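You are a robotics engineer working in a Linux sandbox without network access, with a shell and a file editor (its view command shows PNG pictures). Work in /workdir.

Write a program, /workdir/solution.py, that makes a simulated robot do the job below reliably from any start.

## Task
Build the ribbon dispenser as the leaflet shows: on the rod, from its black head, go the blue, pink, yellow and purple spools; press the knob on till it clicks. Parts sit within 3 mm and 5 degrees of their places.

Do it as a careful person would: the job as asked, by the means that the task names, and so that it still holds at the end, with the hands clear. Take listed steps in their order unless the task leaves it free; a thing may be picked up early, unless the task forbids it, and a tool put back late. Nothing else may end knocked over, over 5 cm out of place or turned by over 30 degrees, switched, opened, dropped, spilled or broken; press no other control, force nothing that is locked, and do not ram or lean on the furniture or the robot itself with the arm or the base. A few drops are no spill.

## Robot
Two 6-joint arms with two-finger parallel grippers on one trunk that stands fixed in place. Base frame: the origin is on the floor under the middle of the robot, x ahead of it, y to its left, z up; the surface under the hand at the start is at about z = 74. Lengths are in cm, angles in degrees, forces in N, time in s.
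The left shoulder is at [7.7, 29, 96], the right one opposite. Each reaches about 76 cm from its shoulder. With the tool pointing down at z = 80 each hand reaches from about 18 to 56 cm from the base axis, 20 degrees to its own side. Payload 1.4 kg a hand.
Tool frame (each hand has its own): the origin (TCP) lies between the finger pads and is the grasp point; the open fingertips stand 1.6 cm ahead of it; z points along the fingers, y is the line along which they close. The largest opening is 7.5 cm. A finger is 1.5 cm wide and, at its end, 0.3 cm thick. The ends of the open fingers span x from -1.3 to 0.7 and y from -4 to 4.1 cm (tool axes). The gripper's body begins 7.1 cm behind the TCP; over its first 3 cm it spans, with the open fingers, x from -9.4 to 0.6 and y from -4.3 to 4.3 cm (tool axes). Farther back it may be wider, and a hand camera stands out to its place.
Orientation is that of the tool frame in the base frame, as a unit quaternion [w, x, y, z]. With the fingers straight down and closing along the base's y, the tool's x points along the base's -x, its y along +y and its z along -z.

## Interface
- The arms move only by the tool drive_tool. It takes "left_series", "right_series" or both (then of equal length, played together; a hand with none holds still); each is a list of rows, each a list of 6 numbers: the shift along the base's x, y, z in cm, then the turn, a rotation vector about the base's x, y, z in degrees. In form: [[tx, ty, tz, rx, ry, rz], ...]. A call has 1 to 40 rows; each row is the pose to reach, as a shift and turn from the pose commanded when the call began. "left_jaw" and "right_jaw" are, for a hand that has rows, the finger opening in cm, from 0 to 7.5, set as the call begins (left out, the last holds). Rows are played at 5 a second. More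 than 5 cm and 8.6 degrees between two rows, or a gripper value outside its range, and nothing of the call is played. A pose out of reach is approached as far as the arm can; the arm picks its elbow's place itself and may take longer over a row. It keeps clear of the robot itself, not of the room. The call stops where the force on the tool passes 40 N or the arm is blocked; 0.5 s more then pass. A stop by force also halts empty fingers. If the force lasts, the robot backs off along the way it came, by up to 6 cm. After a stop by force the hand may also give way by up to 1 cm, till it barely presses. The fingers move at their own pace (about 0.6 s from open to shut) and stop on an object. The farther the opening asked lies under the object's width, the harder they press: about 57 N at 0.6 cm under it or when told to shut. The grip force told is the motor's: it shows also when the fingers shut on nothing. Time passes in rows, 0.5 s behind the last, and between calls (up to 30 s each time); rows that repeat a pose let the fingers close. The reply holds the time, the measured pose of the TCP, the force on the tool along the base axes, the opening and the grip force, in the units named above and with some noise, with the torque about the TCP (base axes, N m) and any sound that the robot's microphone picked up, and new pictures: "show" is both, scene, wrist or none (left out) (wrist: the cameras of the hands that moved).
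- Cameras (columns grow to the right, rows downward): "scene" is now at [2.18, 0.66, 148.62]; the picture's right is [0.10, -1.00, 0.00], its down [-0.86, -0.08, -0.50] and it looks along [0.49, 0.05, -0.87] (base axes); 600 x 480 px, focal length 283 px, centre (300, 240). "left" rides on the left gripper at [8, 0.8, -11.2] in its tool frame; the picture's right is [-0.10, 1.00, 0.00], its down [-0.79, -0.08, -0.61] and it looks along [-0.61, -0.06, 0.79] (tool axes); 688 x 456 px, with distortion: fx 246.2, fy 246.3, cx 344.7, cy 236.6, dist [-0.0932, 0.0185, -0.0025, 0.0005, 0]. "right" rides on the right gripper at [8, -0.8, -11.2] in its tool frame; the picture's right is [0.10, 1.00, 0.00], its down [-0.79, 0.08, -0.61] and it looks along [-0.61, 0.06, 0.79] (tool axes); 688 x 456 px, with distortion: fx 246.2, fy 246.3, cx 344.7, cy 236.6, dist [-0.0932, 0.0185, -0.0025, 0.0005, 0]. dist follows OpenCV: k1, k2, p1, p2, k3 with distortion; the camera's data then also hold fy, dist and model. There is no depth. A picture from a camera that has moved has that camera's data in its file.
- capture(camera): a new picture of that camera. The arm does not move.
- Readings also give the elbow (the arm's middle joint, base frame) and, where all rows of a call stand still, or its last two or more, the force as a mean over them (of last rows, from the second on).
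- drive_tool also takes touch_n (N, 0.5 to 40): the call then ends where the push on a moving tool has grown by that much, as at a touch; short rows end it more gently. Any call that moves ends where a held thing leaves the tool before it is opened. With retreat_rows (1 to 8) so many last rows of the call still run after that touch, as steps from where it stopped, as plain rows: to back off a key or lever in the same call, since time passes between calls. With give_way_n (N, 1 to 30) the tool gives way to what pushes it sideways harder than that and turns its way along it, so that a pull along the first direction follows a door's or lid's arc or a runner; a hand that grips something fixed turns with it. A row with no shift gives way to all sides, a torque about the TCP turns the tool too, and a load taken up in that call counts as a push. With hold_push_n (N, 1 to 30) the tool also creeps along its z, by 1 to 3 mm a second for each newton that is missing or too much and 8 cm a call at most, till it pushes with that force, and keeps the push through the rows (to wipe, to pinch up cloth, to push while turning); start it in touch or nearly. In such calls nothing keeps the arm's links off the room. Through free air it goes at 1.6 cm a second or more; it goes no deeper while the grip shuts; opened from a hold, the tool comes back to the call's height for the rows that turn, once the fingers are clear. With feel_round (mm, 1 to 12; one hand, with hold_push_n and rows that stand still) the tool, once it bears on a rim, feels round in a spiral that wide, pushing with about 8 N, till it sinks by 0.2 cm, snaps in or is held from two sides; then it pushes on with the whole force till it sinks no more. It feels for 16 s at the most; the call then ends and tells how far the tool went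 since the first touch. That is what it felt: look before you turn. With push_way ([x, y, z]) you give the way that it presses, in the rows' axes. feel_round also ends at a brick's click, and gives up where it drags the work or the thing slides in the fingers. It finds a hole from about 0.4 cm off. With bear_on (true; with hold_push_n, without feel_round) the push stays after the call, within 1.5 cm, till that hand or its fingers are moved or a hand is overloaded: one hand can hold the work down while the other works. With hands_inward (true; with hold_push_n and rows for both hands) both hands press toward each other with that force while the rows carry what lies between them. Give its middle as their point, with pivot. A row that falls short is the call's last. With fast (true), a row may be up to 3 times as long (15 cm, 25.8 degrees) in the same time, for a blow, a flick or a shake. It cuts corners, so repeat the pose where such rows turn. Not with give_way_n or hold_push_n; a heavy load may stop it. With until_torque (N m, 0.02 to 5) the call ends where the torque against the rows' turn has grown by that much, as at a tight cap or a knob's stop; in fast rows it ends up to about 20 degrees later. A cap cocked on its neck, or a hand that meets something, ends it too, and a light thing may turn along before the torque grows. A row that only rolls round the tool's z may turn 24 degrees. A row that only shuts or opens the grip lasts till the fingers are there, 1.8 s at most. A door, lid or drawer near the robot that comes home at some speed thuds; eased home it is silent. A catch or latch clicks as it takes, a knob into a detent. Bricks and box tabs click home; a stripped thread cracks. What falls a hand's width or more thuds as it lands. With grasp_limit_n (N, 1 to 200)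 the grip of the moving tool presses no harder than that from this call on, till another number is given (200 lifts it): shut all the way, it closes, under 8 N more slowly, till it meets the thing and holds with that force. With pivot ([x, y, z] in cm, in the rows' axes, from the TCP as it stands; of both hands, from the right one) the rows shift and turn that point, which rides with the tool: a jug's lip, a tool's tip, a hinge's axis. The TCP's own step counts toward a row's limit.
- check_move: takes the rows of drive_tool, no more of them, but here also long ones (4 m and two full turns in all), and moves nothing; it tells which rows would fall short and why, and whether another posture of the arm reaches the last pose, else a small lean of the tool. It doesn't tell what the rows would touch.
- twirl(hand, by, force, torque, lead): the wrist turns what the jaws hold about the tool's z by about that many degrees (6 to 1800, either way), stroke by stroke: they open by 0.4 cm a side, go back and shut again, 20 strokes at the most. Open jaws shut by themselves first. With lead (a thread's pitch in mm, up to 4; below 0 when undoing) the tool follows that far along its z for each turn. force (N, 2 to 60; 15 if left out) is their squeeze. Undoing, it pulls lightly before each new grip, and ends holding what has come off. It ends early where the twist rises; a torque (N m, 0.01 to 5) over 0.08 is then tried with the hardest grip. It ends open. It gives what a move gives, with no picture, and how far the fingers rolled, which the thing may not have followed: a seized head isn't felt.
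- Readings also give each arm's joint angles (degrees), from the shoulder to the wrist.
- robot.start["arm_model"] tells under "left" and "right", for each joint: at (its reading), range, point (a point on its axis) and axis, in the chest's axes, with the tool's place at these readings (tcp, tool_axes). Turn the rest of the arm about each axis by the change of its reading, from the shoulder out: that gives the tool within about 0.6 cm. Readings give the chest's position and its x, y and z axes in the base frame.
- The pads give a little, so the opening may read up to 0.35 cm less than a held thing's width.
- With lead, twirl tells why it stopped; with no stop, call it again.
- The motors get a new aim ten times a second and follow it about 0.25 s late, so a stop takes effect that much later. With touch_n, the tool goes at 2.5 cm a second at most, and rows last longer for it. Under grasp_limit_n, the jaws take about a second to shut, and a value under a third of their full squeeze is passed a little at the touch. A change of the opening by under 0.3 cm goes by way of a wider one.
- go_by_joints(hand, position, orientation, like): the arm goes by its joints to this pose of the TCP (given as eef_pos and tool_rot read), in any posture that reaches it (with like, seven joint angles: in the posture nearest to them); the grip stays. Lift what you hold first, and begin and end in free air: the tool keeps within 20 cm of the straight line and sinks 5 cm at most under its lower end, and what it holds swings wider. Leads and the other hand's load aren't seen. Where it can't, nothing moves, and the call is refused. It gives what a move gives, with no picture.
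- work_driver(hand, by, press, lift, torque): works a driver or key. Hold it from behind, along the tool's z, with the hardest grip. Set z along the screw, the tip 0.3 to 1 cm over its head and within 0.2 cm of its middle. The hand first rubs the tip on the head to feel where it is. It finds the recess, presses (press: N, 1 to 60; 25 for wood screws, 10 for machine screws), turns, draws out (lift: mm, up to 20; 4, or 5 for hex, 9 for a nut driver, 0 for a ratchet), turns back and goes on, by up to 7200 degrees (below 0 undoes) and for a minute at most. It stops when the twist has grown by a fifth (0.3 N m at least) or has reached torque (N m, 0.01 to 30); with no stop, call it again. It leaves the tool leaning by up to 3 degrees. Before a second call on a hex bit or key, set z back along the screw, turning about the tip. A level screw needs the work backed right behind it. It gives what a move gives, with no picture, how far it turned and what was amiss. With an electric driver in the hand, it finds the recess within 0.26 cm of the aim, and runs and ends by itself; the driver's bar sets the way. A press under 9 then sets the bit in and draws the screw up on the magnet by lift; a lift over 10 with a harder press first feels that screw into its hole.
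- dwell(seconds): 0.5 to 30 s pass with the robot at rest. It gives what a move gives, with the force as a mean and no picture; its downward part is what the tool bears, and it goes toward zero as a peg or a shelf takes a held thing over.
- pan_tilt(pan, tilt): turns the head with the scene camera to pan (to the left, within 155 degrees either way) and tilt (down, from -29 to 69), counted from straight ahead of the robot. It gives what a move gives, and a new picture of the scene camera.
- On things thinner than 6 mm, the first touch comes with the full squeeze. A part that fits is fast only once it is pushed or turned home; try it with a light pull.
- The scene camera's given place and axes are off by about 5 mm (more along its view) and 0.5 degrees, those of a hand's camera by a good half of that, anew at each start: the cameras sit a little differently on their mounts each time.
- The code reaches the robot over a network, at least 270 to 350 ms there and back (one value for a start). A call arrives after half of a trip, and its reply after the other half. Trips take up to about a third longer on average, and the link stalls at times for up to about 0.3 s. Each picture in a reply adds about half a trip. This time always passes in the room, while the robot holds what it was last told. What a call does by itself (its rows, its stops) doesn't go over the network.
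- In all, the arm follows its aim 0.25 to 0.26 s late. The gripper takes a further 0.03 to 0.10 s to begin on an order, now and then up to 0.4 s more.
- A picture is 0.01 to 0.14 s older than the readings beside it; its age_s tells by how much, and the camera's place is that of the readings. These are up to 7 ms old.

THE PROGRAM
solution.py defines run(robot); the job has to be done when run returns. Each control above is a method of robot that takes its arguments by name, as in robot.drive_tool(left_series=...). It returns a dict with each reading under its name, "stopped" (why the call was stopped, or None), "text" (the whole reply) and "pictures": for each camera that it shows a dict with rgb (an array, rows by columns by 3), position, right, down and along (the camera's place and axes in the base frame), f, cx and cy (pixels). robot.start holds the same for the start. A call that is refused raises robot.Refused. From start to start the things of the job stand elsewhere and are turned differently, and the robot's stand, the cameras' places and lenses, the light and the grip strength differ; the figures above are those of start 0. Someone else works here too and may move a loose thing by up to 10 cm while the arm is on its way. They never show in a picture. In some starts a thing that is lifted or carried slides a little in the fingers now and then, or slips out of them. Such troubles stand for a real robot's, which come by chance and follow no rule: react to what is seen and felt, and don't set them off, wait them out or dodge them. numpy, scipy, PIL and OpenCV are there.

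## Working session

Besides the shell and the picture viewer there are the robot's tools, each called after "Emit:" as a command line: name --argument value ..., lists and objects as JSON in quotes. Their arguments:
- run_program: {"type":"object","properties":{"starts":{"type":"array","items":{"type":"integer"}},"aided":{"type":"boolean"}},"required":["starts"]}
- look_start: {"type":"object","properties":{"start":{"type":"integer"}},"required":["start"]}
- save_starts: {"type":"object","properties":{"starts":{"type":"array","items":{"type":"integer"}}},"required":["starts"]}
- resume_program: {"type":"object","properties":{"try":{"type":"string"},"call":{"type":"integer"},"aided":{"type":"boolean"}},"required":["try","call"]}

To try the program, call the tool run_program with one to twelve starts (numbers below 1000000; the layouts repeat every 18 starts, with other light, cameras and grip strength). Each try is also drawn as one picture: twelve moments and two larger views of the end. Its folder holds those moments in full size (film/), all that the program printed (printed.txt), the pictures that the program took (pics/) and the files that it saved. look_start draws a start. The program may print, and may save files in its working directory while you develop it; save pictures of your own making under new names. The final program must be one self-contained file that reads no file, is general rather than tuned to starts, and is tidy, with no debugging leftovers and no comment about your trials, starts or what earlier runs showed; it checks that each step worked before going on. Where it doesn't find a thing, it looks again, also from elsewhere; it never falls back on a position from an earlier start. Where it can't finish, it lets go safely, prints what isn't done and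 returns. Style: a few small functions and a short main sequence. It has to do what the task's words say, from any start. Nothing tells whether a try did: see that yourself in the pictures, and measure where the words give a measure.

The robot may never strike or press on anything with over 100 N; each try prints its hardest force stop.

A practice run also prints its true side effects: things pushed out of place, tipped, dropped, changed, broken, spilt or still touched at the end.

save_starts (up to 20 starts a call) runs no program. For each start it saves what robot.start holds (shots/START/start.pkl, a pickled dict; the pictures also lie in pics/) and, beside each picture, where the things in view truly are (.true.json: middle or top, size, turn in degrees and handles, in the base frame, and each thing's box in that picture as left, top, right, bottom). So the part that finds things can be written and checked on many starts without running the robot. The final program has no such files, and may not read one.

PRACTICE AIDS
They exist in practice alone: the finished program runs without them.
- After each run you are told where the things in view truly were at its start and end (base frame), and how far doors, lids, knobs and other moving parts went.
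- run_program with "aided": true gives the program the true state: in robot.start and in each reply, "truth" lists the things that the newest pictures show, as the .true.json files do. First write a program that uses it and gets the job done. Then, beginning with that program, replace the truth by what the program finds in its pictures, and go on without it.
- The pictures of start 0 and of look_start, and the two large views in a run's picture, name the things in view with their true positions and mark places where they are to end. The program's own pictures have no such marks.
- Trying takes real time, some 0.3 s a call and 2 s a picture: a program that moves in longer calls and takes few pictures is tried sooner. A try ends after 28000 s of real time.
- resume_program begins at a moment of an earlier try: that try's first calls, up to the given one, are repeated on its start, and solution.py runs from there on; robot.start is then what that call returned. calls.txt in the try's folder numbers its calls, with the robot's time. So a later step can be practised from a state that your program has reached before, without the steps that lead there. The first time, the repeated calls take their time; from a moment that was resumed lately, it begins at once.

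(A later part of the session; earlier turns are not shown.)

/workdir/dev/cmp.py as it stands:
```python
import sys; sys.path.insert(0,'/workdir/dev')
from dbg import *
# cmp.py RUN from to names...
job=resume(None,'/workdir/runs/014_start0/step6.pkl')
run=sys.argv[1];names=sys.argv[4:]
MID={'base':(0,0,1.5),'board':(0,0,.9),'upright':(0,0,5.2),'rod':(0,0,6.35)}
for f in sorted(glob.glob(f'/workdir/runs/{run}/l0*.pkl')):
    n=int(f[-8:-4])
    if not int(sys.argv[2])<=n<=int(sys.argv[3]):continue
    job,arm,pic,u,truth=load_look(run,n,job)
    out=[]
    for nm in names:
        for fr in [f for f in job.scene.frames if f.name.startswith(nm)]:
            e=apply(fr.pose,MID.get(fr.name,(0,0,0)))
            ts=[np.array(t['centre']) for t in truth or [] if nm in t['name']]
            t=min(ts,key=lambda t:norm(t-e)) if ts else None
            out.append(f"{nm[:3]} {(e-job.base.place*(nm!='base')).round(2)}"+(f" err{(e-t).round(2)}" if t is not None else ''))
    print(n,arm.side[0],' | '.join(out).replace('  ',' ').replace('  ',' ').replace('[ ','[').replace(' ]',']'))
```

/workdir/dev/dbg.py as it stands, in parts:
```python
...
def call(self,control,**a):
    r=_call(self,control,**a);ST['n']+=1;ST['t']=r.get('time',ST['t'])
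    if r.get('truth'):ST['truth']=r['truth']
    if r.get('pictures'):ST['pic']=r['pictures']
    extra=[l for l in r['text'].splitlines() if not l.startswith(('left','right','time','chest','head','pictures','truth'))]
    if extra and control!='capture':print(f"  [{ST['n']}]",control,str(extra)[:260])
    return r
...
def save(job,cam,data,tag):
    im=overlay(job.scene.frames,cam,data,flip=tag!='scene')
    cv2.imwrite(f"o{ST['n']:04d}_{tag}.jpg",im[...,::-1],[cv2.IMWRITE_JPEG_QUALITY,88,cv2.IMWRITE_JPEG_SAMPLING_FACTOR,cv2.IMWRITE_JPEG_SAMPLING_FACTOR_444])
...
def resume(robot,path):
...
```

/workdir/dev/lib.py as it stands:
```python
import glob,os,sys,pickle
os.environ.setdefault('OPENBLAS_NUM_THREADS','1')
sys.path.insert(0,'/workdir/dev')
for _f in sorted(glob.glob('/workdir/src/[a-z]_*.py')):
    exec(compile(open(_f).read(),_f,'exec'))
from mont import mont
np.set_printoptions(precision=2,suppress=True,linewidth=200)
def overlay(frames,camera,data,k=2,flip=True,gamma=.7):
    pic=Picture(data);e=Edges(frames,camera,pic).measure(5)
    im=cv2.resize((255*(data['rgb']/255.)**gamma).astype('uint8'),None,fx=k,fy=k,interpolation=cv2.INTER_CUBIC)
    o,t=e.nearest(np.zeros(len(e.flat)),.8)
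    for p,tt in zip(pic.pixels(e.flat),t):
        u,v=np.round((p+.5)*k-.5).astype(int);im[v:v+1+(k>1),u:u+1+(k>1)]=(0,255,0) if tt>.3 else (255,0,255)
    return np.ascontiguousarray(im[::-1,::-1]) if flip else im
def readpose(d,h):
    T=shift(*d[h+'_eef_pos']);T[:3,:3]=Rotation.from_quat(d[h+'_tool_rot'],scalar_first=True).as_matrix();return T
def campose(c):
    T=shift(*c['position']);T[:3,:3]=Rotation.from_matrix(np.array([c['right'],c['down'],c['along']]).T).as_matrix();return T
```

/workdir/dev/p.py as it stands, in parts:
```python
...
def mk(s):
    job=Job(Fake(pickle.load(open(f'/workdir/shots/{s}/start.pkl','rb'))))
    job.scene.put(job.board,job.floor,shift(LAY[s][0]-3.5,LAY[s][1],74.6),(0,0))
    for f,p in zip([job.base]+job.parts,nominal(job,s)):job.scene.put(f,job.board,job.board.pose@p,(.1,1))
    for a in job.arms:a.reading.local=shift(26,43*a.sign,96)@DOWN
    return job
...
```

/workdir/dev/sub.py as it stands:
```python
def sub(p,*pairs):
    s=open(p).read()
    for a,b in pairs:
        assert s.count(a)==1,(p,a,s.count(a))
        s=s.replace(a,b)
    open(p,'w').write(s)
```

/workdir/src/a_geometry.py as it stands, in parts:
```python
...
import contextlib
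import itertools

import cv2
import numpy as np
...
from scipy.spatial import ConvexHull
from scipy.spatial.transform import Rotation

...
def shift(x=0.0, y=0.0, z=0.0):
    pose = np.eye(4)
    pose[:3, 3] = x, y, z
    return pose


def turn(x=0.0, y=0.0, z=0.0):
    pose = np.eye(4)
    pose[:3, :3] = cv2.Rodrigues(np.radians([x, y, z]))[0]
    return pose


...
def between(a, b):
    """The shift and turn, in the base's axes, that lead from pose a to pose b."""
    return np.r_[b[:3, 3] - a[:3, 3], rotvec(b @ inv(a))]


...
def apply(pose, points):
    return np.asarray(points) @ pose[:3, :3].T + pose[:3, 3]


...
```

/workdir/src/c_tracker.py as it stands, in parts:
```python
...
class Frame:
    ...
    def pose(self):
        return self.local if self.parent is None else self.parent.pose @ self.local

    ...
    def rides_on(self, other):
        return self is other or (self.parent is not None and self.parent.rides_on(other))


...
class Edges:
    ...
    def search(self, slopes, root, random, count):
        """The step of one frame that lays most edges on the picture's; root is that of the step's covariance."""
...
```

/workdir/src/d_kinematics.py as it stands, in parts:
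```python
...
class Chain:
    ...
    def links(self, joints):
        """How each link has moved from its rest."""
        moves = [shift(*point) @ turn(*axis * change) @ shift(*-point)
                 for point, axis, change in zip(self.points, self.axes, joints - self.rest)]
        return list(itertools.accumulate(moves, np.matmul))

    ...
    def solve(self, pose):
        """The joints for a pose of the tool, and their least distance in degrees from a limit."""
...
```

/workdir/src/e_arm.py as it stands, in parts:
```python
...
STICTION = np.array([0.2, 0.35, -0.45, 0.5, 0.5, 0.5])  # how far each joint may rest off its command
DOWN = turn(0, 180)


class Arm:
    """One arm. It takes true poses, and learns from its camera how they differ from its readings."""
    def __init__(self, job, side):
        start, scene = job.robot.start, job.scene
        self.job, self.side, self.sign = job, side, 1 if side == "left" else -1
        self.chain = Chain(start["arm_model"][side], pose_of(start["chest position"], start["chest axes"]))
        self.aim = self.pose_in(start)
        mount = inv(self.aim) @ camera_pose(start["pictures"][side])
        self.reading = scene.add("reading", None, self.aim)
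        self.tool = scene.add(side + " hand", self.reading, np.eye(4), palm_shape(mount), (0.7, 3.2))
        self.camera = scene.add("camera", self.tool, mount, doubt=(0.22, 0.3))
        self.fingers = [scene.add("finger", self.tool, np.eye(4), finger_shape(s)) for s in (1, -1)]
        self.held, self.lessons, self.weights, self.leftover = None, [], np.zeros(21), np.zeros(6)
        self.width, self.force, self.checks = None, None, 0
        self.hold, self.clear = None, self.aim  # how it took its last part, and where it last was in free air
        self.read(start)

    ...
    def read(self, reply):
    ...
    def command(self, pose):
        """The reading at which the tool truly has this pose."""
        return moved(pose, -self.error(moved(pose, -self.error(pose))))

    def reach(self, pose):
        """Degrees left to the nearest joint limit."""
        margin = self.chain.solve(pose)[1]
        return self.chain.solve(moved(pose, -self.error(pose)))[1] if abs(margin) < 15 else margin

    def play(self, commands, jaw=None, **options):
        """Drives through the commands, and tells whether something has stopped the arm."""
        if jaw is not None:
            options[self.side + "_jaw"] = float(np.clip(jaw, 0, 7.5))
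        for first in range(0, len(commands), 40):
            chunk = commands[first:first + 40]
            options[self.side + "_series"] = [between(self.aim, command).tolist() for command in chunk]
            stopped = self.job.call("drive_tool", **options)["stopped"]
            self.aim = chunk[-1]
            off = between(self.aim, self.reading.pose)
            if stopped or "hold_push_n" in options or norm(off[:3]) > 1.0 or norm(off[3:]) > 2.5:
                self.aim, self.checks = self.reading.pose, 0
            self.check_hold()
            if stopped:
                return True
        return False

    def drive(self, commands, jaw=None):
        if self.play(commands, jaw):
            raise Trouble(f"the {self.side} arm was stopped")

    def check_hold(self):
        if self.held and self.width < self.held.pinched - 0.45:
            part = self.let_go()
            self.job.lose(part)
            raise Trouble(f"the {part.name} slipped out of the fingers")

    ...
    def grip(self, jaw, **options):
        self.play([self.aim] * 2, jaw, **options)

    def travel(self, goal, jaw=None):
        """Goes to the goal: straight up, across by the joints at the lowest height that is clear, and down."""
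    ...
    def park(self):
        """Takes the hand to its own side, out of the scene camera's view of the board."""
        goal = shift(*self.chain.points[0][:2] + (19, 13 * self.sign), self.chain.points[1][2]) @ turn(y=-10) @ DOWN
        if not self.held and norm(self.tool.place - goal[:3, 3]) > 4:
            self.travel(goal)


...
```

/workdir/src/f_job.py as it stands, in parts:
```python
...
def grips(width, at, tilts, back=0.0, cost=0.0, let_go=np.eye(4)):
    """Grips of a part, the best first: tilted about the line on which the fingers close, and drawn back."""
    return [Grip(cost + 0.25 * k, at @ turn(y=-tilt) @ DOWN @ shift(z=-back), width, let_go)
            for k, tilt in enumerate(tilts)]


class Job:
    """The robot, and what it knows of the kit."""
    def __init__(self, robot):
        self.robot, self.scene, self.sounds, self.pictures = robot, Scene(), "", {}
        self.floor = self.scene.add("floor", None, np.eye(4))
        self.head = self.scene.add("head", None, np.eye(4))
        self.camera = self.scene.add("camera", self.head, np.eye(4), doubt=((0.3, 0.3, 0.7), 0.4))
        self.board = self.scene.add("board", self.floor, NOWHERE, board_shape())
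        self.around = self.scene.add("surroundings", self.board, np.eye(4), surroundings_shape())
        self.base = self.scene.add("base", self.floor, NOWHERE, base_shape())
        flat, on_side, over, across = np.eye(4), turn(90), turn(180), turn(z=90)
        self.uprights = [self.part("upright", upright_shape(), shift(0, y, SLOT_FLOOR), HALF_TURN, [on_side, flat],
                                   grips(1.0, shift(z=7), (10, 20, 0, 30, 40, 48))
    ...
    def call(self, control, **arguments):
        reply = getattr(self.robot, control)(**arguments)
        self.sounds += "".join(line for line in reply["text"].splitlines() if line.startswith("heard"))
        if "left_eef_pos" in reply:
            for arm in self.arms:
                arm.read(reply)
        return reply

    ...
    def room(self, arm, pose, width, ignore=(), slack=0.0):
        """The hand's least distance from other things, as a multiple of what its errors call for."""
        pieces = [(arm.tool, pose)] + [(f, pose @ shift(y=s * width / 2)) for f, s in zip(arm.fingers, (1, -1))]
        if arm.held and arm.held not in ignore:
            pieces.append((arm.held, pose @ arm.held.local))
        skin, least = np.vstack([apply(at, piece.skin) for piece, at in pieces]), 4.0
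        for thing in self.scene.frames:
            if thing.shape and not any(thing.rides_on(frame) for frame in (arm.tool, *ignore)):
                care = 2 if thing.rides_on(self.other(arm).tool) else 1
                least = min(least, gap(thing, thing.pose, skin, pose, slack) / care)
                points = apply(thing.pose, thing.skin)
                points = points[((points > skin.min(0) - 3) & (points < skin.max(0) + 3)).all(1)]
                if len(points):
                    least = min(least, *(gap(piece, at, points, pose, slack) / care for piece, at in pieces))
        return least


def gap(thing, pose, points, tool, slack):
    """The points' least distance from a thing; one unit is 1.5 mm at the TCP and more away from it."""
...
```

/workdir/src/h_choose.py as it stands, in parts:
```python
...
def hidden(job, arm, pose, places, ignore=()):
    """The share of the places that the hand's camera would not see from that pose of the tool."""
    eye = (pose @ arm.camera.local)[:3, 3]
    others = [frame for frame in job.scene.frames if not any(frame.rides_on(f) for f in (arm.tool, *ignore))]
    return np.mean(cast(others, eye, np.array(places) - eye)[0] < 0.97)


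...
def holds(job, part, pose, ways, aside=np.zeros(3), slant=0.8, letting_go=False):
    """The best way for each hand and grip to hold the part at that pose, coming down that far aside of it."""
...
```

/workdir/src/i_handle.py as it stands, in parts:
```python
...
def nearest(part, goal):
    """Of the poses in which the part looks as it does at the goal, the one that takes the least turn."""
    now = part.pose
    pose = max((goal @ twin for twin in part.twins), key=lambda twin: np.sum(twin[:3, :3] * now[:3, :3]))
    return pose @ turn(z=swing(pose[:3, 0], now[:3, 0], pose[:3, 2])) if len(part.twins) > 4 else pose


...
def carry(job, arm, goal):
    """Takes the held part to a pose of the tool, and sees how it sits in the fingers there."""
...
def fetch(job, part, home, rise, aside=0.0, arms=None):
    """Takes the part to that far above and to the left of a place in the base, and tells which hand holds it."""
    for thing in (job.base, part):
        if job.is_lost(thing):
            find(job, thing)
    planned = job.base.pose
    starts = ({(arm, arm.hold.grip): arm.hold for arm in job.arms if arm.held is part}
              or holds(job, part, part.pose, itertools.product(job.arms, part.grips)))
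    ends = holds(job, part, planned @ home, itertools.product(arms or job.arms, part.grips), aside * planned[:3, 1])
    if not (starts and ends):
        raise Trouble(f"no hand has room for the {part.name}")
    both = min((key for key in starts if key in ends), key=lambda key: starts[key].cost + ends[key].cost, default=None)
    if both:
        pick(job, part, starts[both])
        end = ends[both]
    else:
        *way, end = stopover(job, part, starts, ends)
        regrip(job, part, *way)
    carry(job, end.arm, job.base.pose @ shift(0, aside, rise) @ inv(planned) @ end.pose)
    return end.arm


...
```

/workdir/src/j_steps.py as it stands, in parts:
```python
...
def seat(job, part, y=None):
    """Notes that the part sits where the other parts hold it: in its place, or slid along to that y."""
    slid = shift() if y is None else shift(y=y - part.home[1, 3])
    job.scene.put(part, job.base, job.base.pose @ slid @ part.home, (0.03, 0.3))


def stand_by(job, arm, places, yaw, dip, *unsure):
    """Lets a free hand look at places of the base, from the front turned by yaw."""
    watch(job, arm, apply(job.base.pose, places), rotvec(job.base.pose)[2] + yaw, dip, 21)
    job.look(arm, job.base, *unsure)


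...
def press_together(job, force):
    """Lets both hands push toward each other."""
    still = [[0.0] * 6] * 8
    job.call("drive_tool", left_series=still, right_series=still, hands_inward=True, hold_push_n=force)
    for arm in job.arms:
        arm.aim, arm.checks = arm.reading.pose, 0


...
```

```bash
cd /workdir; X='tip|miss' dev/sm 024_start0
```

```text
== 024_start0
21: miss rod [-.01 .04 0 -.14 0 .49]
26: tip (-.4,) [-.06 -.2 -.47] [3.44 .01 -.01]
31: tip (-.4,) [-.04 -.16 -.53] [3.44 -.01 -.01]
36: tip (-.4,) [.07 .03 -.37] [3.45 -.04 -.01]
41: tip (.8, .0) [.07 -.02 .69] [3.45 -.05 -.01]
47: tip (2.2, 1.6) [0 -.02 2.24] [3.44 -.02 -.01]
55: tip (-.4,) [.1 -.21 -.45] [3.52 0 -.01]
60: tip (-.4,) [-.05 -.16 -.35] [3.53 .02 -.01]
65: tip (-.4,) [.03 -.04 -.42] [3.52 .02 -.01]
70: tip (.8, .0) [.08 -.05 .67] [3.53 0 -.01]
76: tip (2.2, 1.6) [-.01 -.12 2.28] [3.54 .01 -.01]
81: tip (3,) [.03 -.12 2.08] [3.53 -.01 -.01]
82: miss rod [.07 -.15 0 -.27 0 -.62]
85:STEP 8 set_rod True call 305 t893 cpu15 peg-6.03 peg6.19 bl4.16 pi1.68 ye-1.49 pu-4.13 ro6.70 | R-6.1 L6.1 bl4.2 pi1.5 ye-1.6 p
102: miss knob [.01 -.01 .07 -.39 0 .13]
113: miss knob [-.04 -.03 -.03 -.16 0 -.06]
115: [331] drive_tool ['heard: snap']
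120:STEP 9 set_knob True call 335 t984 cpu28 peg-6.07 peg6.12 bl4.10 pi1.62 ye-1.58 pu-4.14 ro6.70 kn-7.60 | R-5.9 L5.7 bl3.9 pi1.
126:GAUGE [3.86, 1.32, -1.32, -3.96] R-5.9 L6.1 bl3.9 pi1.3 ye-1.3 pu-4.0 l rod.5 knob-7.4
138: miss pink s [-.05 -.07 -.05 .23 0 .09]
145:GAUGE [4.1, 1.4, -1.28, -3.94] R-5.9 L6.1 bl4.1 pi1.4 ye-1.3 pu-4.0 l rod.5 knob-7.4
156: miss yellow [.02 0 0 -.11 0 -.07]
162:GAUGE [4.12, 1.46, -1.48, -4.22] R-6.1 L6.0 bl4.1 pi1.4 ye-1.5 pu-4.2 l rod.4 knob-7.5
163:STEP 10 space_spools True call 366 t1097 cpu40 peg-5.99 peg6.01 bl4.12 pi1.46 ye-1.48 pu-4.22 ro6.73 kn-7.39 | R-6.1 L6.0 bl4.
180: miss handle [.2 -.06 .06 -.41 .04 -.22]
184: miss handle [-.11 -.12 -.06 -.22 .23 -.3]
188: miss handle [.02 .04 .1 .04 .01 -.03]
193: miss handle [-.13 -.02 -.08 -.09 .05 -.01]
197: miss handle [.03 -.03 .13 .03 -.11 -.09]
201: miss handle [-.04 .1 -.88 -.92 -.67 -.2]
202:set_handle: the handle is not where it should be
218: miss handle [.12 -.13 -.05 .1 .07 .13]
222: miss handle [.11 .06 .14 .14 -.04 -.1]
226: miss handle [-.05 .04 -.08 .13 .06 -.12]
231: miss handle [.07 .05 .3 .18 -.34 -.08]
235: miss handle [.02 .04 -.06 0 .08 -.05]
239: miss handle [-.03 .08 -.7 -.65 -.22 -.24]
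240:set_handle: the handle is not where it should be
241:GAVE UP
```

```bash
cd /workdir && dev/lg 024_start0 103 119 | cut -c1-120;  dev/lg 024_start0 189 201 | cut -c1-140; python dev/cmp.py 024_start0 320 331 rod base; python dev/zoom.py 024_start0 100 $(dev/lg 024_start0 189 201 | grep 'look' | tail -3 | sed -E 's/^ \[([0-9]+)\].*/\1:b:0,0,9/')
```

```text
pick rod 
 [321] l drive 37 t956 lag [-.01 -.04 .16 .2 -.3 -.13] w4.03 [-1 0 1]
 [322] look l [-.02 .08 .14 -.09 -.1 .1] boar 142/.65 base 0/.00 rod 30/.62
 [323] l drive 17 t961 lag [-.09 -.07 .02 -.31 .04 .05] w4.03 [-1 -1 1]
 [324] look l [.07 .07 -.06 -.07 .26 .1] boar 128/.60 base 0/.00 rod 41/.51
 [325] l grip 2 t963 lag [.07 -.14 .07 -.19 -.06 .04] w2.29 [-1 0 0]
 [326] l drive 10 t966 lag [.01 -.03 .02 0 .04 -.19] w2.27 [0 1 0]
 [327] look r [-.01 .01 .01 .01 .09 -.05] boar 141/.58 base 43/.72 base 43/.72
 [328] r drive 10 t969 lag [.09 -.08 .07 -.01 .12 -.06] w2.27 [1 0 0]
 [329] look r [-.04 .1 -.02 -.1 -.05 .17] boar 141/.56 base 43/.68 knob 33/.55
 miss knob [-.04 -.03 -.03 -.16 0 -.06]
 [330] r drive 11 t973 lag [-.05 .04 -.04 -.19 .01 .17] w2.27 [0 0 -1]
 [331] drive_tool ['heard: snap']
 [332] l grip 2 t977 lag [.01 -.14 -.09 .59 -.04 .17] w3.56 [-1 4 2]
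 [333] r grip 2 t978 lag [0 .39 .11 .18 .03 -.08] w3.56 [0 -1 0]
 [334] l drive 10 t981 lag [.14 -.31 -.34 .08 -.38 .1] w3.56 [0 0 -1]
 [335] r drive 10 t984 lag [.09 .28 -.18 -.1 -.24 -.01] w3.56 [1 -1 -1]
 [386] r drive 11 t1147 lag [.01 .02 -.06 -.03 .17 -.03] w1.89 [-1 0 -1]
 [387] r drive 10 t1150 lag [.05 .05 .05 .13 .01 -.05] w1.89 [-2 -1 0]
 [388] look r [.04 0 .02 -.13 -.02 -.01] boar 113/.61 base 14/.76 hand 101/.62
 [389] look l [.01 0 -.01 -.01 -.02 .01] boar 241/.83 base 129/.67 righ 0/.00 hand 179/.55
 miss handle [-.13 -.02 -.08 -.09 .05 -.01]
 [390] r drive 10 t1154 lag [-.01 -.01 -.04 0 .04 -.06] w1.89 [2 1 0]
 [391] look r [-.02 .04 -.07 -.09 .04 .08] boar 113/.59 base 15/.76 hand 101/.60
 [392] look l [-.01 -.01 0 -.01 -.01 -.01] boar 241/.83 base 129/.63 righ 0/.00 hand 177/.54
 miss handle [.03 -.03 .13 .03 -.11 -.09]
 [393] r drive 12 t1158 lag [.1 .11 .15 .85 .22 .32] w1.89 [-3 -2 -1]
 [394] r drive 11 t1158 lag [-.04 .04 .96 .77 .46 .35] w1.89 [2 2 0]
 [395] look l [-.02 -.01 .01 -.01 -.01 0] boar 241/.83 base 129/.66 righ 0/.00 hand 174/.58 upri 70/.59 upri 73/.48
 miss handle [-.04 .1 -.88 -.92 -.67 -.2]
320 l rod [0. 0.46 5.16] err[0.22 -0.08 0.16] | bas [45.22 -0.04 76.09] err[0.22 -0.04 -0.01]
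322 l rod [-0.01 0.45 5.17] err[0.21 -0.08 0.16] | bas [45.22 -0.03 76.09] err[0.22 -0.03 -0.01]
324 l rod [-0.01 0.45 5.17] err[0.23 -0.07 0.16] | bas [45.24 -0.02 76.09] err[0.24 -0.02 -0.01]
327 r rod [-0.05 0.34 5.19] err[0.16 -0.02 0.09] | bas [45.21 -0.06 76.09] err[0.21 -0.06 -0.01]
329 r rod [-0.05 0.34 5.19] err[0.16 -0.03 0.09] | bas [45.21 -0.07 76.09] err[0.21 -0.07 -0.01]
```

View /workdir/v.png

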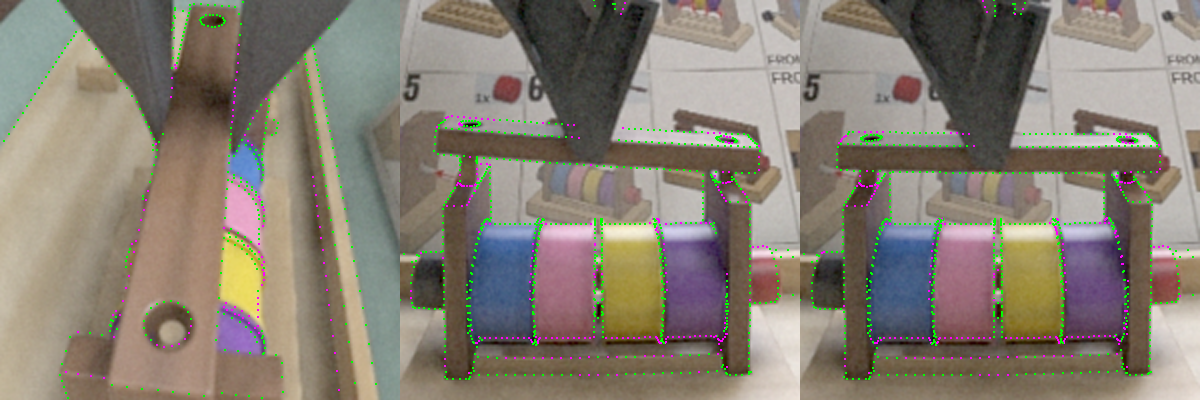

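```bash
cd /workdir && grep -E '^(39[0-5]|42[0-3]) ' runs/024_start0/calls.txt | cut -c1-250; dev/lg 024_start0 236 238; python - <<'E'
import sys; sys.path.insert(0,'/workdir/dev')
from dbg import *
j=resume(None,'/workdir/runs/024_start0/tr395.pkl');a=j.right
print(a.chain.solve(a.reading.pose),a.chain.solve(shift(z=-1)@a.reading.pose),a.tool.pose)
E
```

```text
390 1154.1 s drive_tool
391 1154.4 s capture
392 1155.1 s capture
393 1157.5 s drive_tool
394 1158.5 s drive_tool
395 1158.8 s capture
420 1198.7 s drive_tool
421 1199.7 s drive_tool
422 1200.0 s capture
 [420] r drive 12 t1199 lag [.07 -.06 .01 .73 -.12 .09] w1.89 [-2 0 0]
 [421] r drive 11 t1200 lag [-.05 -.03 .86 .73 .03 .27] w1.89 [1 1 0]
 [422] look l [-.01 0 -.01 .01 -.04 .01] boar 248/.84 base 129/.65 righ 0/.00 hand 176/.60 upri 68/.54 upri 69/.49
(array([ 37.98,  53.13,  51.07,  66.71,  78.08, -53.38]), np.float64(7.5394040652509995)) (array([ 37.98,  53.22,  53.17,  64.52,  78.08, -53.38]), np.float64(8.471547451799637)) [[ 0.   -1.   -0.01 45.31]
 [-0.97 -0.01  0.26 -0.45]
 [-0.26  0.01 -0.96 87.34]
 [ 0.    0.    0.    1.  ]]
```

```bash
cd /workdir && cat > solution.py <<'E'
def run(robot):
    for k in range(2):
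        r=robot.drive_tool(right_series=[[0,0,-.1*k,0,0,0] for k in range(1,7)])
        print(r['stopped'],[l for l in r['text'].splitlines() if not l.startswith(('left_','chest','head'))])
    print(robot.check_move(right_series=[[0,0,-1,0,0,0]])['text'])
E
```

```text
(no output)
```

Emit:
resume_program --try "024_start0" --call 393

```text
start 0: the program ran to its end; ended at 1162 s after 3 calls; force stops 0; side effects: rd handle is still touched; picture: runs/025_start0/film.png
truly, at the start (base frame, cm): dispenser upright middle [45.0, 16.5, 80.0], turned -90.0 degrees; dispenser upright middle [45.0, 22.5, 80.0], turned -90.0 degrees; blue ribbon spool middle [46.0, -25.0, 75.9], turned -90.0 degrees; pink ribbon spool middle [37.5, -16.0, 75.9], turned -90.0 degrees; yellow ribbon spool middle [46.0, -16.0, 75.9], turned -90.0 degrees; purple ribbon spool middle [37.5, -25.0, 75.9], turned -90.0 degrees; steel spool rod middle [35.7, 23.1, 76.6], turned 0.0 degrees; dispenser handle middle [35.5, 2.0, 75.2], turned -90.0 degrees; red rod knob middle [35.5, -10.0, 75.5], turned -90.0 degrees; ribbon project board middle [41.5, 0.0, 75.5], turned -90.0 degrees; dispenser base middle [45.0, 0.0, 76.1], turned -90.0 degrees; dispenser leaflet middle [65.4, -4.3, 87.3], turned -89.0 degrees; red napkin middle [36.4, -49.5, 75.7], its own corners [[42.9, -39.8, 74.5], [38.7, -46.4, 74.0], [28.7, -59.0, 74.1], [40.9, -48.3, 77.8]], 28% lying open; folded cream t-shirt middle [57.3, -49.3, 77.1], turned -89.0 degrees; folded cream t-shirt middle [56.6, -48.8, 75.0], turned -91.0 degrees
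truly, at the end (base frame, cm): dispenser upright middle [45.0, -6.2, 80.6], turned -90.0 degrees; dispenser upright middle [45.0, 6.0, 80.6], turned -90.0 degrees; blue ribbon spool middle [45.0, 4.1, 79.7], turned 0.0 degrees; pink ribbon spool middle [45.0, 1.4, 79.7], turned 0.0 degrees; yellow ribbon spool middle [45.0, -1.5, 79.7], turned -180.0 degrees; purple ribbon spool middle [45.0, -4.2, 79.7], turned 0.0 degrees; steel spool rod middle [45.0, 0.3, 79.6], turned 0.0 degrees; dispenser handle middle [44.9, -0.2, 85.5], turned -90.0 degrees; red rod knob middle [45.0, -7.6, 79.6], turned -180.0 degrees; dispenser base middle [45.0, 0.0, 76.1], turned -90.0 degrees; ribbon project board middle [41.5, 0.0, 75.5], turned -90.0 degrees; dispenser leaflet middle [65.4, -4.3, 87.3], turned -89.0 degrees
None ['time: 1159.1', 'right_eef_pos: [45.11, 0.47, 87.15]', 'right_tool_rot: [-0.092, 0.715, -0.687, -0.092]', 'right_ft_force: [0.9, 1.3, 0.1]', 'right_torque: [0.02, 0.02, 0.03]', 'right_width: 1.89', 'right_gripper_force: 57.1', 'right_joint angles: [38.0, 53.0, 0.0, 51.4, 66.6, 78.1, -53.3]', 'right_elbow: [24.2, -15.79, 111.91]', 'right hand out of reach, approached as far as the arm can: row 4 (row 4: the arm would meet the other arm; short by 0.4 cm and 0.0 degrees)', "right joints allow a turn about the tool's z of: [0.0, -60.0]"]
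None ['time: 1161.2', 'right_eef_pos: [45.05, 0.41, 86.92]', 'right_tool_rot: [-0.092, 0.714, -0.688, -0.092]', 'right_ft_force: [1.6, 1.3, -0.3]', 'right_torque: [0.04, 0.01, 0.0]', 'right_width: 1.89', 'right_gripper_force: 56.7', 'right_joint angles: [37.9, 52.9, 0.0, 51.9, 66.1, 78.1, -53.3]', 'right_elbow: [24.2, -15.79, 111.91]', 'right hand out of reach, approached as far as the arm can: row 6 (row 6: the arm would meet the other arm; short by 0.4 cm and 0.0 degrees)', "right joints allow a turn about the tool's z of: [0.0, -60.0]"]
right hand would fall short: row 1 (row 1: the arm would meet the other arm; short by 1.0 cm and 0.0 degrees; no clear posture reaches the last pose from here; it does with the tool turned by [15.0, 1.0, 0.0] degrees about the base axes)
```

```bash
cd /workdir && python - <<'E'
import sys; sys.path.insert(0,'/workdir/dev')
from dbg import *
from scipy.spatial.distance import cdist
j=resume(None,'/workdir/runs/024_start0/tr395.pkl')
def pieces(a):
    T=a.reading.pose;q=a.chain.solve(T)[0];L=a.chain.links(q)
    P=[apply(l,p) for l,p in zip(L,a.chain.points)]
    print(a.side,q.round(0),np.round(P,1).tolist(),'wrist in tool',apply(inv(T),P[3:]).round(1).tolist())
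    o={f'palm{k}':apply(T,s.skin) for k,s in enumerate(a.tool.shape)}
    o['fing']=np.vstack([apply(T@f.local,f.skin) for f in a.fingers])
    for k in range(1,5):o[f'link{k}']=np.linspace(P[k],P[k+1],20)
    return o
A,B=pieces(j.left),pieces(j.right)
print(sorted((round(cdist(a,b).min(),1).item(),m,n) for m,a in A.items() for n,b in B.items())[:10])
E
ls runs/024_start0/film | tail -3
```

```text
left [ 57.  10. 114.  18. 132.  45.] [[6.0, 30.0, 91.9], [7.1, 28.3, 96.0], [9.6, 24.3, 122.0], [22.4, 4.4, 113.2], [26.5, -2.1, 109.7], [27.7, 0.5, 105.2]] wrist in tool [[-7.9, 3.5, -22.1], [-7.2, -2.8, -16.6], [-4.4, -0.0, -13.1]]
right [ 38.  53.  51.  67.  78. -53.] [[6.0, -30.0, 91.9], [7.5, -28.8, 96.0], [24.2, -15.8, 111.8], [44.1, -0.3, 111.7], [48.1, 2.9, 105.0], [45.0, 1.4, 100.9]] wrist in tool [[-5.6, 0.9, -23.9], [-6.8, -3.2, -16.6], [-4.4, -0.0, -13.1]]
[(3.0, 'fing', 'palm0'), (3.0, 'fing', 'palm2'), (4.3, 'fing', 'palm1'), (4.4, 'fing', 'fing'), (5.5, 'palm0', 'link2'), (6.1, 'palm0', 'palm1'), (7.4, 'palm0', 'palm0'), (7.5, 'fing', 'link2'), (7.7, 'fing', 'palm4'), (8.0, 'palm2', 'palm0')]
09_1134s.png
10_1195s.png
11_1200s.png
```

```bash
cd /workdir && python -c "
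from PIL import Image
im=Image.open('runs/024_start0/film.png');print(im.size);w,h=im.size
im.crop((0,int(h*.55),w,h)).save('v.png')"
```

```text
(1280, 1000)
```

View /workdir/v.png

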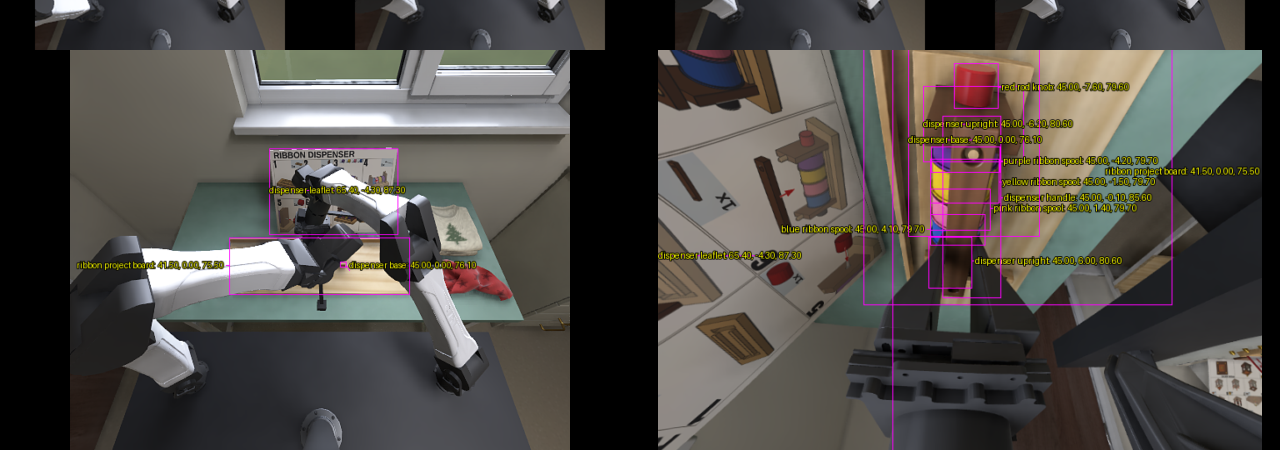

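```bash
cd /workdir && python - <<'E'
import sys;sys.path.insert(0,'dev')
from sub import sub
sub('src/a_geometry.py',("import itertools\n","import itertools\nimport re\n"),("from scipy.spatial.transform","from scipy.spatial.distance import cdist\nfrom scipy.spatial.transform"))
s=open('src/e_arm.py').read()
a=s.index("    def play(");b=s.index("    def drive(")
s=s[:a]+'''    def body(self, pose):
        """The whole arm at that pose of the tool, as balls: rows of middle and radius."""
        links = self.chain.links(self.chain.nearest(pose))
        joints = [np.r_[apply(link, point), radius] for link, point, radius in zip(links, self.chain.points, GIRTH)]
        hand = np.vstack([self.tool.skin, *(apply(finger.local, finger.skin) for finger in self.fingers)])[::5]
        return np.vstack([*(np.linspace(a, b, 9) for a, b in itertools.pairwise(joints[1:])),
                          np.c_[apply(pose, hand), np.zeros(len(hand))]])

    def leeway(self, pose):
        """How far the arm would be from the other one, both where that is and where it is bound for."""
        other, own = self.job.other(self), self.body(self.command(pose))
        poses = [other.aim] + [other.command(goal) for goal in other.bound_for if other.held]
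        theirs = np.vstack([other.body(at) for at in poses])
        return (cdist(own[:, :3], theirs[:, :3]) - own[:, 3:] - theirs[:, 3]).min()

    def play(self, commands, jaw=None, **options):
        """Drives through the commands, and tells whether something has kept the arm from their end."""
        if jaw is not None:
            options[self.side + "_jaw"] = float(np.clip(jaw, 0, 7.5))
        for _ in range(4 + len(commands) // 40):
            options[self.side + "_series"] = [between(self.aim, command).tolist() for command in commands[:40]]
            reply = self.job.call("drive_tool", **options)
            short = re.search(r"out of reach.*?(\\d+)", reply["text"])
            played = int(short[1]) if short else len(commands[:40])
            self.aim, commands = commands[played - 1], commands[played:]
            off = between(self.aim, self.reading.pose)
            if reply["stopped"] or short or "hold_push_n" in options or norm(off[:3]) > 1.0 or norm(off[3:]) > 2.5:
                self.aim, self.checks = self.reading.pose, 0
            self.check_hold()
            crowded = "meet the other arm" in reply["text"]
            self.job.elbow_room += 1.5 * crowded
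            if reply["stopped"] or crowded:
                return True
            if not commands:
                return False
        return norm(between(self.aim, commands[-1]) / (1, 1, 1, 3, 3, 3)) > 1

'''+s[b:]
open('src/e_arm.py','w').write(s)
sub('src/e_arm.py',("DOWN = turn(0, 180)\n","GIRTH = (5, 5, 6, 4, 4, 3.5)  # the arm's radius at each joint\nDOWN = turn(0, 180)\n"),
("        self.hold, self.clear = None, self.aim  # how it took its last part, and where it last was in free air\n",
"        self.hold, self.bound_for = None, []  # how it took its last part, and where it is to go with it\n        self.clear = self.aim  # where it last was in free air\n"))
sub('src/f_job.py',('''        for thing in self.scene.frames:
            if thing.shape and not any(thing.rides_on(frame) for frame in (arm.tool, *ignore)):
                care = 2 if thing.rides_on(self.other(arm).tool) else 1
                least = min(least, gap(thing, thing.pose, skin, pose, slack) / care)
''','''        if self.other(arm).tool not in ignore:
            least = min(least, (arm.leeway(pose) - self.elbow_room) / 1.5)
        for thing in [self.board, self.around, self.base, *self.parts]:
            if thing is not arm.held and thing not in ignore:
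                least = min(least, gap(thing, thing.pose, skin, pose, slack))
'''),("pose, slack) / care for piece","pose, slack) for piece"),
('''        self.floor = self''','''        self.elbow_room = 3.0  # how far the arms keep apart
        self.floor = self'''))
sub('src/i_handle.py',('''    carry(job, end.arm, job.base''','''    end.arm.bound_for = [end.pose]
    carry(job, end.arm, job.base'''))
sub('dev/dbg.py',("if not l.startswith(('left','right','time'","if not l.startswith(('left_','right_','left joints','right joints','time'"))
sub('dev/sm',("|stop|","|stop|reach|"))
E
cat > /tmp/w.py <<'E'
import sys; sys.path.insert(0,'/workdir/dev')
from p import *
import lib
lib.print=lambda *a:None
import dbg;dbg.print=lambda *a:None
def fake_travel(self,goal,jaw=None):
    self.aim=self.reading.local=goal;self.tool.local=np.eye(4)
    if jaw is not None:
        self.width=jaw
        for f,s in zip(self.fingers,(1,-1)):f.local=shift(y=s*jaw/2)
Arm.travel=fake_travel
Job.look=lambda *a:None
def view(job,arm,pl,yaw,dip):
    t=time.time()
    try:stand_by(job,arm,pl,yaw,dip);c=arm.camera.place-apply(job.base.pose,np.mean(pl,0));return f'{c.round(0).astype(int)} lw{arm.leeway(arm.tool.pose):.0f} h{hidden(job,arm,arm.tool.pose,apply(job.base.pose,pl)):.1f} {time.time()-t:.0f}s'
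    except Trouble:return 'NONE'
for s in map(int,sys.argv[1:]):
    job=mk(s);print('--',s)
    for f in job.parts:
        for a in job.arms:a.park()
        g=job.base.pose@f.home
        if f in job.spools:seat(job,f);continue
        rise,aside,arms={'upright':(3.5,0,job.arms),'rod':(0,16,[job.left]),'knob':(0,-2.4,[job.right]),'handle':(3.2,0,job.arms)}[f.name]
        st,en=holds(job,f,f.pose,itertools.product(job.arms,f.grips)),holds(job,f,shift(y=.5*(f is job.rod))@g,itertools.product(arms,f.grips),aside*Y)
        k=min((k for k in st if k in en),key=lambda k:st[k].cost+en[k].cost,default=None)
        e=en[k] if k else min(en.values(),key=lambda h:h.cost);arm=e.arm;h=job.other(arm)
        arm.travel(shift(0,aside,rise)@e.pose,e.grip.width);arm.held=f;arm.bound_for=[e.pose];job.scene.put(f,arm.tool,shift(0,aside,rise)@g,(0,0))
        if f in job.uprights:v=[view(job,h,apply(f.home,[(x,-.6*arm.sign,2.5) for x in (-2.5,0,2.5)]),60*arm.sign,35)]
        if f is job.rod:v=[view(job,h,[(-2.6, SLOT_Y, AXIS_Z), (-0.5, 10, 5.7), (-0.5, 14, 5.7)],*a) for a in ((30,58),(0,22))]+[view(job,h,[(0, -7.2, AXIS_Z), (-2.7, -4, AXIS_Z)], 50, 25)]
        if f is job.knob:v=[view(job,h,[(-2.6, -SLOT_Y, AXIS_Z), (-0.3, KNOB_Y, AXIS_Z)], -15, 22)]
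        if f is job.handle:v=[view(job,h,[(-1.2, y, HANDLE_Z) for y in (-SLOT_Y, 0, SLOT_Y)], 0, 22)]
        print(f.name[:3],f.grips.index(e.grip) if k else 'STOP',arm.side[0],'%.1f'%e.cost,*[x.replace('  ',' ').replace('h0.0 ','') for x in v],sep='|')
        arm.held=None;seat(job,f)
E
python /tmp/w.py 0 1 5 > /tmp/a & python /tmp/w.py 7 10 8 > /tmp/b; wait; cat /tmp/a /tmp/b
```

```text
-- 0
upr|1|l|1.3|[-14 -25 12] lw7 2s
upr|0|l|0.1|[-14 -25 12] lw7 2s
rod|0|l|1.3|[-22 -13 27] lw9 1s|[-21  0  4] lw6 1s|[-12 -15  9] lw12 0s
kno|0|r|0.9|[-24  6 10] lw9 1s
han|0|l|0.8|[-26 -7  5] lw8 1s
-- 1
upr|5|r|1.3|[-14 25 12] lw8 1s
upr|4|l|1.4|[-14 -25 12] lw7 2s
rod|3|l|1.9|[-19 -11 22] lw9 1s|[-27  0  5] lw7 1s|[-12 -15  9] lw13 0s
kno|0|r|1.1|[-23  6  4] lw8 0s
han|4|r|1.5|[-26  7  5] lw8 1s
-- 5
upr|4|l|1.1|[-14 -25 12] lw7 2s
upr|1|l|0.6|[-14 -25 12] lw7 1s
rod|1|l|1.5|[-18 -18 27] lw9 0s|[-26 -7  5] lw7 1s|[-12 -15  9] lw8 0s
kno|0|r|0.9|[-24  6 10] lw8 1s
han|4|l|1.9|[-24  0  4] lw6 1s
-- 7
upr|1|l|0.4|[-14 -25 12] lw7 1s
upr|0|l|0.1|[-14 -25 12] lw7 1s
rod|1|l|1.2|[-18 -18 27] lw8 0s|[-26 -7  5] lw6 1s|[-12 -15  9] lw8 0s
kno|0|r|0.9|[-24  6 10] lw8 1s
han|0|l|0.6|[-26 -7  5] lw6 1s
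-- 10
upr|0|l|0.0|[-12 -22 11] lw5 1s
upr|0|l|0.0|[-14 -25 12] lw7 1s
rod|0|l|1.2|[-18 -18 27] lw8 0s|[-23 -6  4] lw7 1s|[-12 -15  9] lw12 0s
kno|0|r|0.9|[-24  6 10] lw9 1s
han|0|l|0.2|[-26 -7  5] lw8 1s
-- 8
upr|4|l|1.2|[-14 -25 12] lw6 2s
upr|0|l|0.4|[-14 -25 12] lw7 2s
rod|3|l|1.6|[-19 -11 22] lw9 1s|[-27  0  5] lw8 1s|[-12 -15  9] lw13 0s
kno|0|r|0.9|[-24  6 10] lw9 1s
han|0|r|0.3|[-26  7  5] lw7 1s
```

```bash
cd /workdir && python - <<'E'
import sys;sys.path.insert(0,'dev')
from sub import sub
sub('src/f_job.py',("self.elbow_room) / 1.5)","self.elbow_room) / 0.7)"),("self.elbow_room = 3.0","self.elbow_room = 2.8"))
sub('src/j_steps.py',('''    """Lets both hands push toward each other."""
    still = [[0.0] * 6] * 8
    job.call("drive_tool", left_series=still, right_series=still, hands_inward=True, hold_push_n=force)
''','''    """Lets both hands push toward each other, and ease off again."""
    still = [[0.0] * 6] * 8
    for push in (force, 1):
        job.call("drive_tool", left_series=still, right_series=still, hands_inward=True, hold_push_n=push)
'''))
E
dev/go "troubles=3"
```

```text
(no output)
```

Emit:
run_program --starts '[1,5,7,10]' --aided true

```text
start 1: the program ran to its end; ended at 376 s after 113 calls; force stops 0; side effects: none; picture: runs/026_start1/film.png
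truly, at the start (base frame, cm): dispenser upright middle [55.0, 6.5, 80.0], turned -90.0 degrees; dispenser upright middle [55.0, 12.5, 80.0], turned -90.0 degrees; blue ribbon spool middle [56.0, -35.0, 75.9], turned -90.0 degrees; pink ribbon spool middle [47.5, -26.0, 75.9], turned -90.0 degrees; yellow ribbon spool middle [56.0, -26.0, 75.9], turned -90.0 degrees; purple ribbon spool middle [47.5, -35.0, 75.9], turned -90.0 degrees; steel spool rod middle [45.7, 13.1, 76.6], turned 0.0 degrees; dispenser handle middle [45.5, -8.0, 75.2], turned -90.0 degrees; red rod knob middle [45.5, -20.0, 75.5], turned -90.0 degrees; dispenser base middle [55.0, -10.0, 76.1], turned -90.0 degrees; ribbon project board middle [51.5, -10.0, 75.5], turned -90.0 degrees; red napkin middle [46.4, -59.5, 75.7], its own corners [[52.9, -49.8, 74.5], [48.7, -56.4, 74.0], [38.7, -69.0, 74.1], [50.9, -58.3, 77.8]], 28% lying open; dispenser leaflet middle [74.7, -13.8, 87.3], turned -93.0 degrees
truly, at the end (base frame, cm): dispenser upright middle [55.0, 2.0, 76.8], turned -90.0 degrees; dispenser upright middle [55.1, 12.5, 80.0], turned -90.0 degrees; blue ribbon spool middle [56.1, -35.0, 75.9], turned -90.0 degrees; pink ribbon spool middle [47.6, -26.0, 75.9], turned -90.0 degrees; yellow ribbon spool middle [56.1, -26.0, 75.9], turned -90.0 degrees; purple ribbon spool middle [47.6, -35.0, 75.9], turned -90.0 degrees; steel spool rod middle [45.8, 13.2, 76.6], turned 0.0 degrees; dispenser handle middle [45.4, -8.0, 75.2], turned -89.0 degrees; red rod knob middle [45.6, -20.0, 75.5], turned -90.0 degrees; ribbon project board middle [51.6, -10.0, 75.5], turned -90.0 degrees; dispenser base middle [52.1, -11.1, 76.1], turned -91.0 degrees; dispenser leaflet middle [74.7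, -13.8, 87.3], turned -93.0 degrees

start 5: the program ran to its end; ended at 1203 s after 378 calls; force stops 0; side effects: none; picture: runs/026_start5/film.png
truly, at the start (base frame, cm): dispenser upright middle [55.0, 21.5, 80.0], turned -90.0 degrees; dispenser upright middle [55.0, 27.5, 80.0], turned -90.0 degrees; blue ribbon spool middle [56.0, -20.0, 75.9], turned -90.0 degrees; pink ribbon spool middle [47.5, -11.0, 75.9], turned -90.0 degrees; yellow ribbon spool middle [56.0, -11.0, 75.9], turned -90.0 degrees; purple ribbon spool middle [47.5, -20.0, 75.9], turned -90.0 degrees; steel spool rod middle [45.7, 28.1, 76.6], turned 0.0 degrees; dispenser handle middle [45.5, 7.0, 75.2], turned -90.0 degrees; red rod knob middle [45.5, -5.0, 75.5], turned -90.0 degrees; red napkin middle [46.4, -44.5, 75.7], its own corners [[52.9, -34.8, 74.5], [48.7, -41.4, 74.0], [38.7, -54.0, 74.1], [50.9, -43.3, 77.8]], 28% lying open
truly, at the end (base frame, cm): dispenser upright middle [53.4, 10.2, 80.6], turned -89.0 degrees; dispenser upright middle [53.6, -2.0, 80.6], turned -89.0 degrees; blue ribbon spool middle [53.4, 8.2, 79.7], turned 1.0 degrees; pink ribbon spool middle [53.5, 5.5, 79.7], turned 1.0 degrees; yellow ribbon spool middle [53.5, 2.9, 79.7], turned 1.0 degrees; purple ribbon spool middle [53.6, 0.1, 79.7], turned 1.0 degrees; steel spool rod middle [53.5, 4.5, 79.6], turned 1.0 degrees; dispenser handle middle [53.5, 4.1, 85.0], turned -89.0 degrees; red rod knob middle [53.6, -3.4, 79.6], turned 1.0 degrees; red napkin middle [46.4, -44.5, 75.7], its own corners [[52.9, -34.8, 74.5], [48.7, -41.4, 74.0], [38.7, -54.0, 74.1], [50.9, -43.3, 77.8]], 28% lying open

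start 7: the program ran to its end; ended at 1318 s after 395 calls; force stops 0; side effects: none; picture: runs/026_start7/film.png
truly, at the start (base frame, cm): dispenser upright middle [50.0, 26.5, 80.0], turned -90.0 degrees; dispenser upright middle [50.0, 32.5, 80.0], turned -90.0 degrees; blue ribbon spool middle [51.0, -15.0, 75.9], turned -90.0 degrees; pink ribbon spool middle [42.5, -6.0, 75.9], turned -90.0 degrees; yellow ribbon spool middle [51.0, -6.0, 75.9], turned -90.0 degrees; purple ribbon spool middle [42.5, -15.0, 75.9], turned -90.0 degrees; steel spool rod middle [40.7, 33.2, 76.6], turned 0.0 degrees; dispenser handle middle [40.5, 12.0, 75.2], turned -90.0 degrees; red rod knob middle [40.5, 0.0, 75.5], turned -90.0 degrees; red napkin middle [41.4, -39.5, 75.7], its own corners [[48.0, -29.7, 74.5], [43.7, -36.4, 74.0], [33.8, -49.0, 74.1], [45.9, -38.3, 77.8]], 28% lying open; ribbon project board middle [46.5, 10.0, 75.5], turned -90.0 degrees; dispenser base middle [50.0, 10.0, 76.1], turned -90.0 degrees; folded cream t-shirt middle [62.3, -39.3, 77.1], turned -89.0 degrees; folded cream t-shirt middle [61.7, -38.7, 75.0], turned -91.0 degrees; dispenser leaflet middle [73.5, 17.7, 87.3], turned -87.0 degrees
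truly, at the end (base frame, cm): dispenser upright middle [50.0, 16.1, 80.6], turned -90.0 degrees; dispenser upright middle [50.0, 3.9, 80.6], turned -90.0 degrees; blue ribbon spool middle [50.0, 14.1, 79.7], turned 0.0 degrees; pink ribbon spool middle [50.0, 11.4, 79.7], turned 180.0 degrees; yellow ribbon spool middle [50.0, 8.6, 79.7], turned 0.0 degrees; purple ribbon spool middle [50.0, 6.0, 79.7], turned 0.0 degrees; steel spool rod middle [50.0, 10.4, 79.6], turned 0.0 degrees; dispenser handle middle [49.9, 10.0, 85.0], turned -90.0 degrees; red rod knob middle [50.0, 2.5, 79.6], turned 0.0 degrees; red napkin middle [41.4, -39.5, 75.7], its own corners [[48.0, -29.7, 74.5], [43.7, -36.4, 74.0], [33.8, -49.0, 74.1], [45.9, -38.3, 77.8]], 28% lying open; folded cream t-shirt middle [62.3, -39.3, 77.1], turned -89.0 degrees; folded cream t-shirt middle [61.7, -38.7, 75.0], turned -91.0 degrees; ribbon project board middle [46.5, 10.0, 75.5], turned -90.0 degrees

start 10: the program ran to its end; ended at 1012 s after 314 calls; force stops 0; side effects: none; picture: runs/026_start10/film.png
truly, at the start (base frame, cm): dispenser upright middle [40.0, 26.5, 80.0], turned -90.0 degrees; dispenser upright middle [40.0, 32.5, 80.0], turned -90.0 degrees; blue ribbon spool middle [41.0, -15.0, 75.9], turned -90.0 degrees; pink ribbon spool middle [32.5, -6.0, 75.9], turned -90.0 degrees; yellow ribbon spool middle [41.0, -6.0, 75.9], turned -90.0 degrees; purple ribbon spool middle [32.5, -15.0, 75.9], turned -90.0 degrees; steel spool rod middle [30.7, 33.1, 76.6], turned 0.0 degrees; dispenser handle middle [30.5, 12.0, 75.2], turned -90.0 degrees; red rod knob middle [30.5, 0.0, 75.5], turned -90.0 degrees; ribbon project board middle [36.5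, 10.0, 75.5], turned -90.0 degrees; dispenser base middle [40.0, 10.0, 76.1], turned -90.0 degrees; dispenser leaflet middle [63.8, 21.5, 87.3], turned -85.0 degrees; red napkin middle [31.4, -39.5, 75.7], its own corners [[38.0, -29.8, 74.5], [33.7, -36.4, 74.0], [23.7, -49.0, 74.1], [35.9, -38.3, 77.8]], 28% lying open
truly, at the end (base frame, cm): dispenser upright middle [40.0, 16.1, 80.6], turned -90.0 degrees; dispenser upright middle [40.0, 3.9, 80.6], turned -90.0 degrees; blue ribbon spool middle [40.0, 14.2, 79.7], turned 0.0 degrees; pink ribbon spool middle [40.0, 11.4, 79.7], turned 0.0 degrees; yellow ribbon spool middle [40.0, 8.7, 79.7], turned 180.0 degrees; purple ribbon spool middle [40.0, 5.9, 79.7], turned 0.0 degrees; steel spool rod middle [40.1, 10.3, 79.6], turned 0.0 degrees; dispenser handle middle [40.1, 10.0, 85.0], turned -90.0 degrees; red rod knob middle [40.1, 2.4, 79.6], turned -180.0 degrees; red napkin middle [31.4, -39.5, 75.7], its own corners [[38.0, -29.8, 74.5], [33.7, -36.4, 74.0], [23.7, -49.0, 74.1], [35.9, -38.3, 77.8]], 28% lying open; folded cream t-shirt middle [52.3, -39.3, 77.1], turned -89.0 degrees; folded cream t-shirt middle [51.7, -38.8, 75.0], turned -91.0 degrees; ribbon project board middle [36.5, 10.0, 75.5], turned -90.0 degrees; dispenser base middle [40.0, 10.0, 76.1], turned -90.0 degrees
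```

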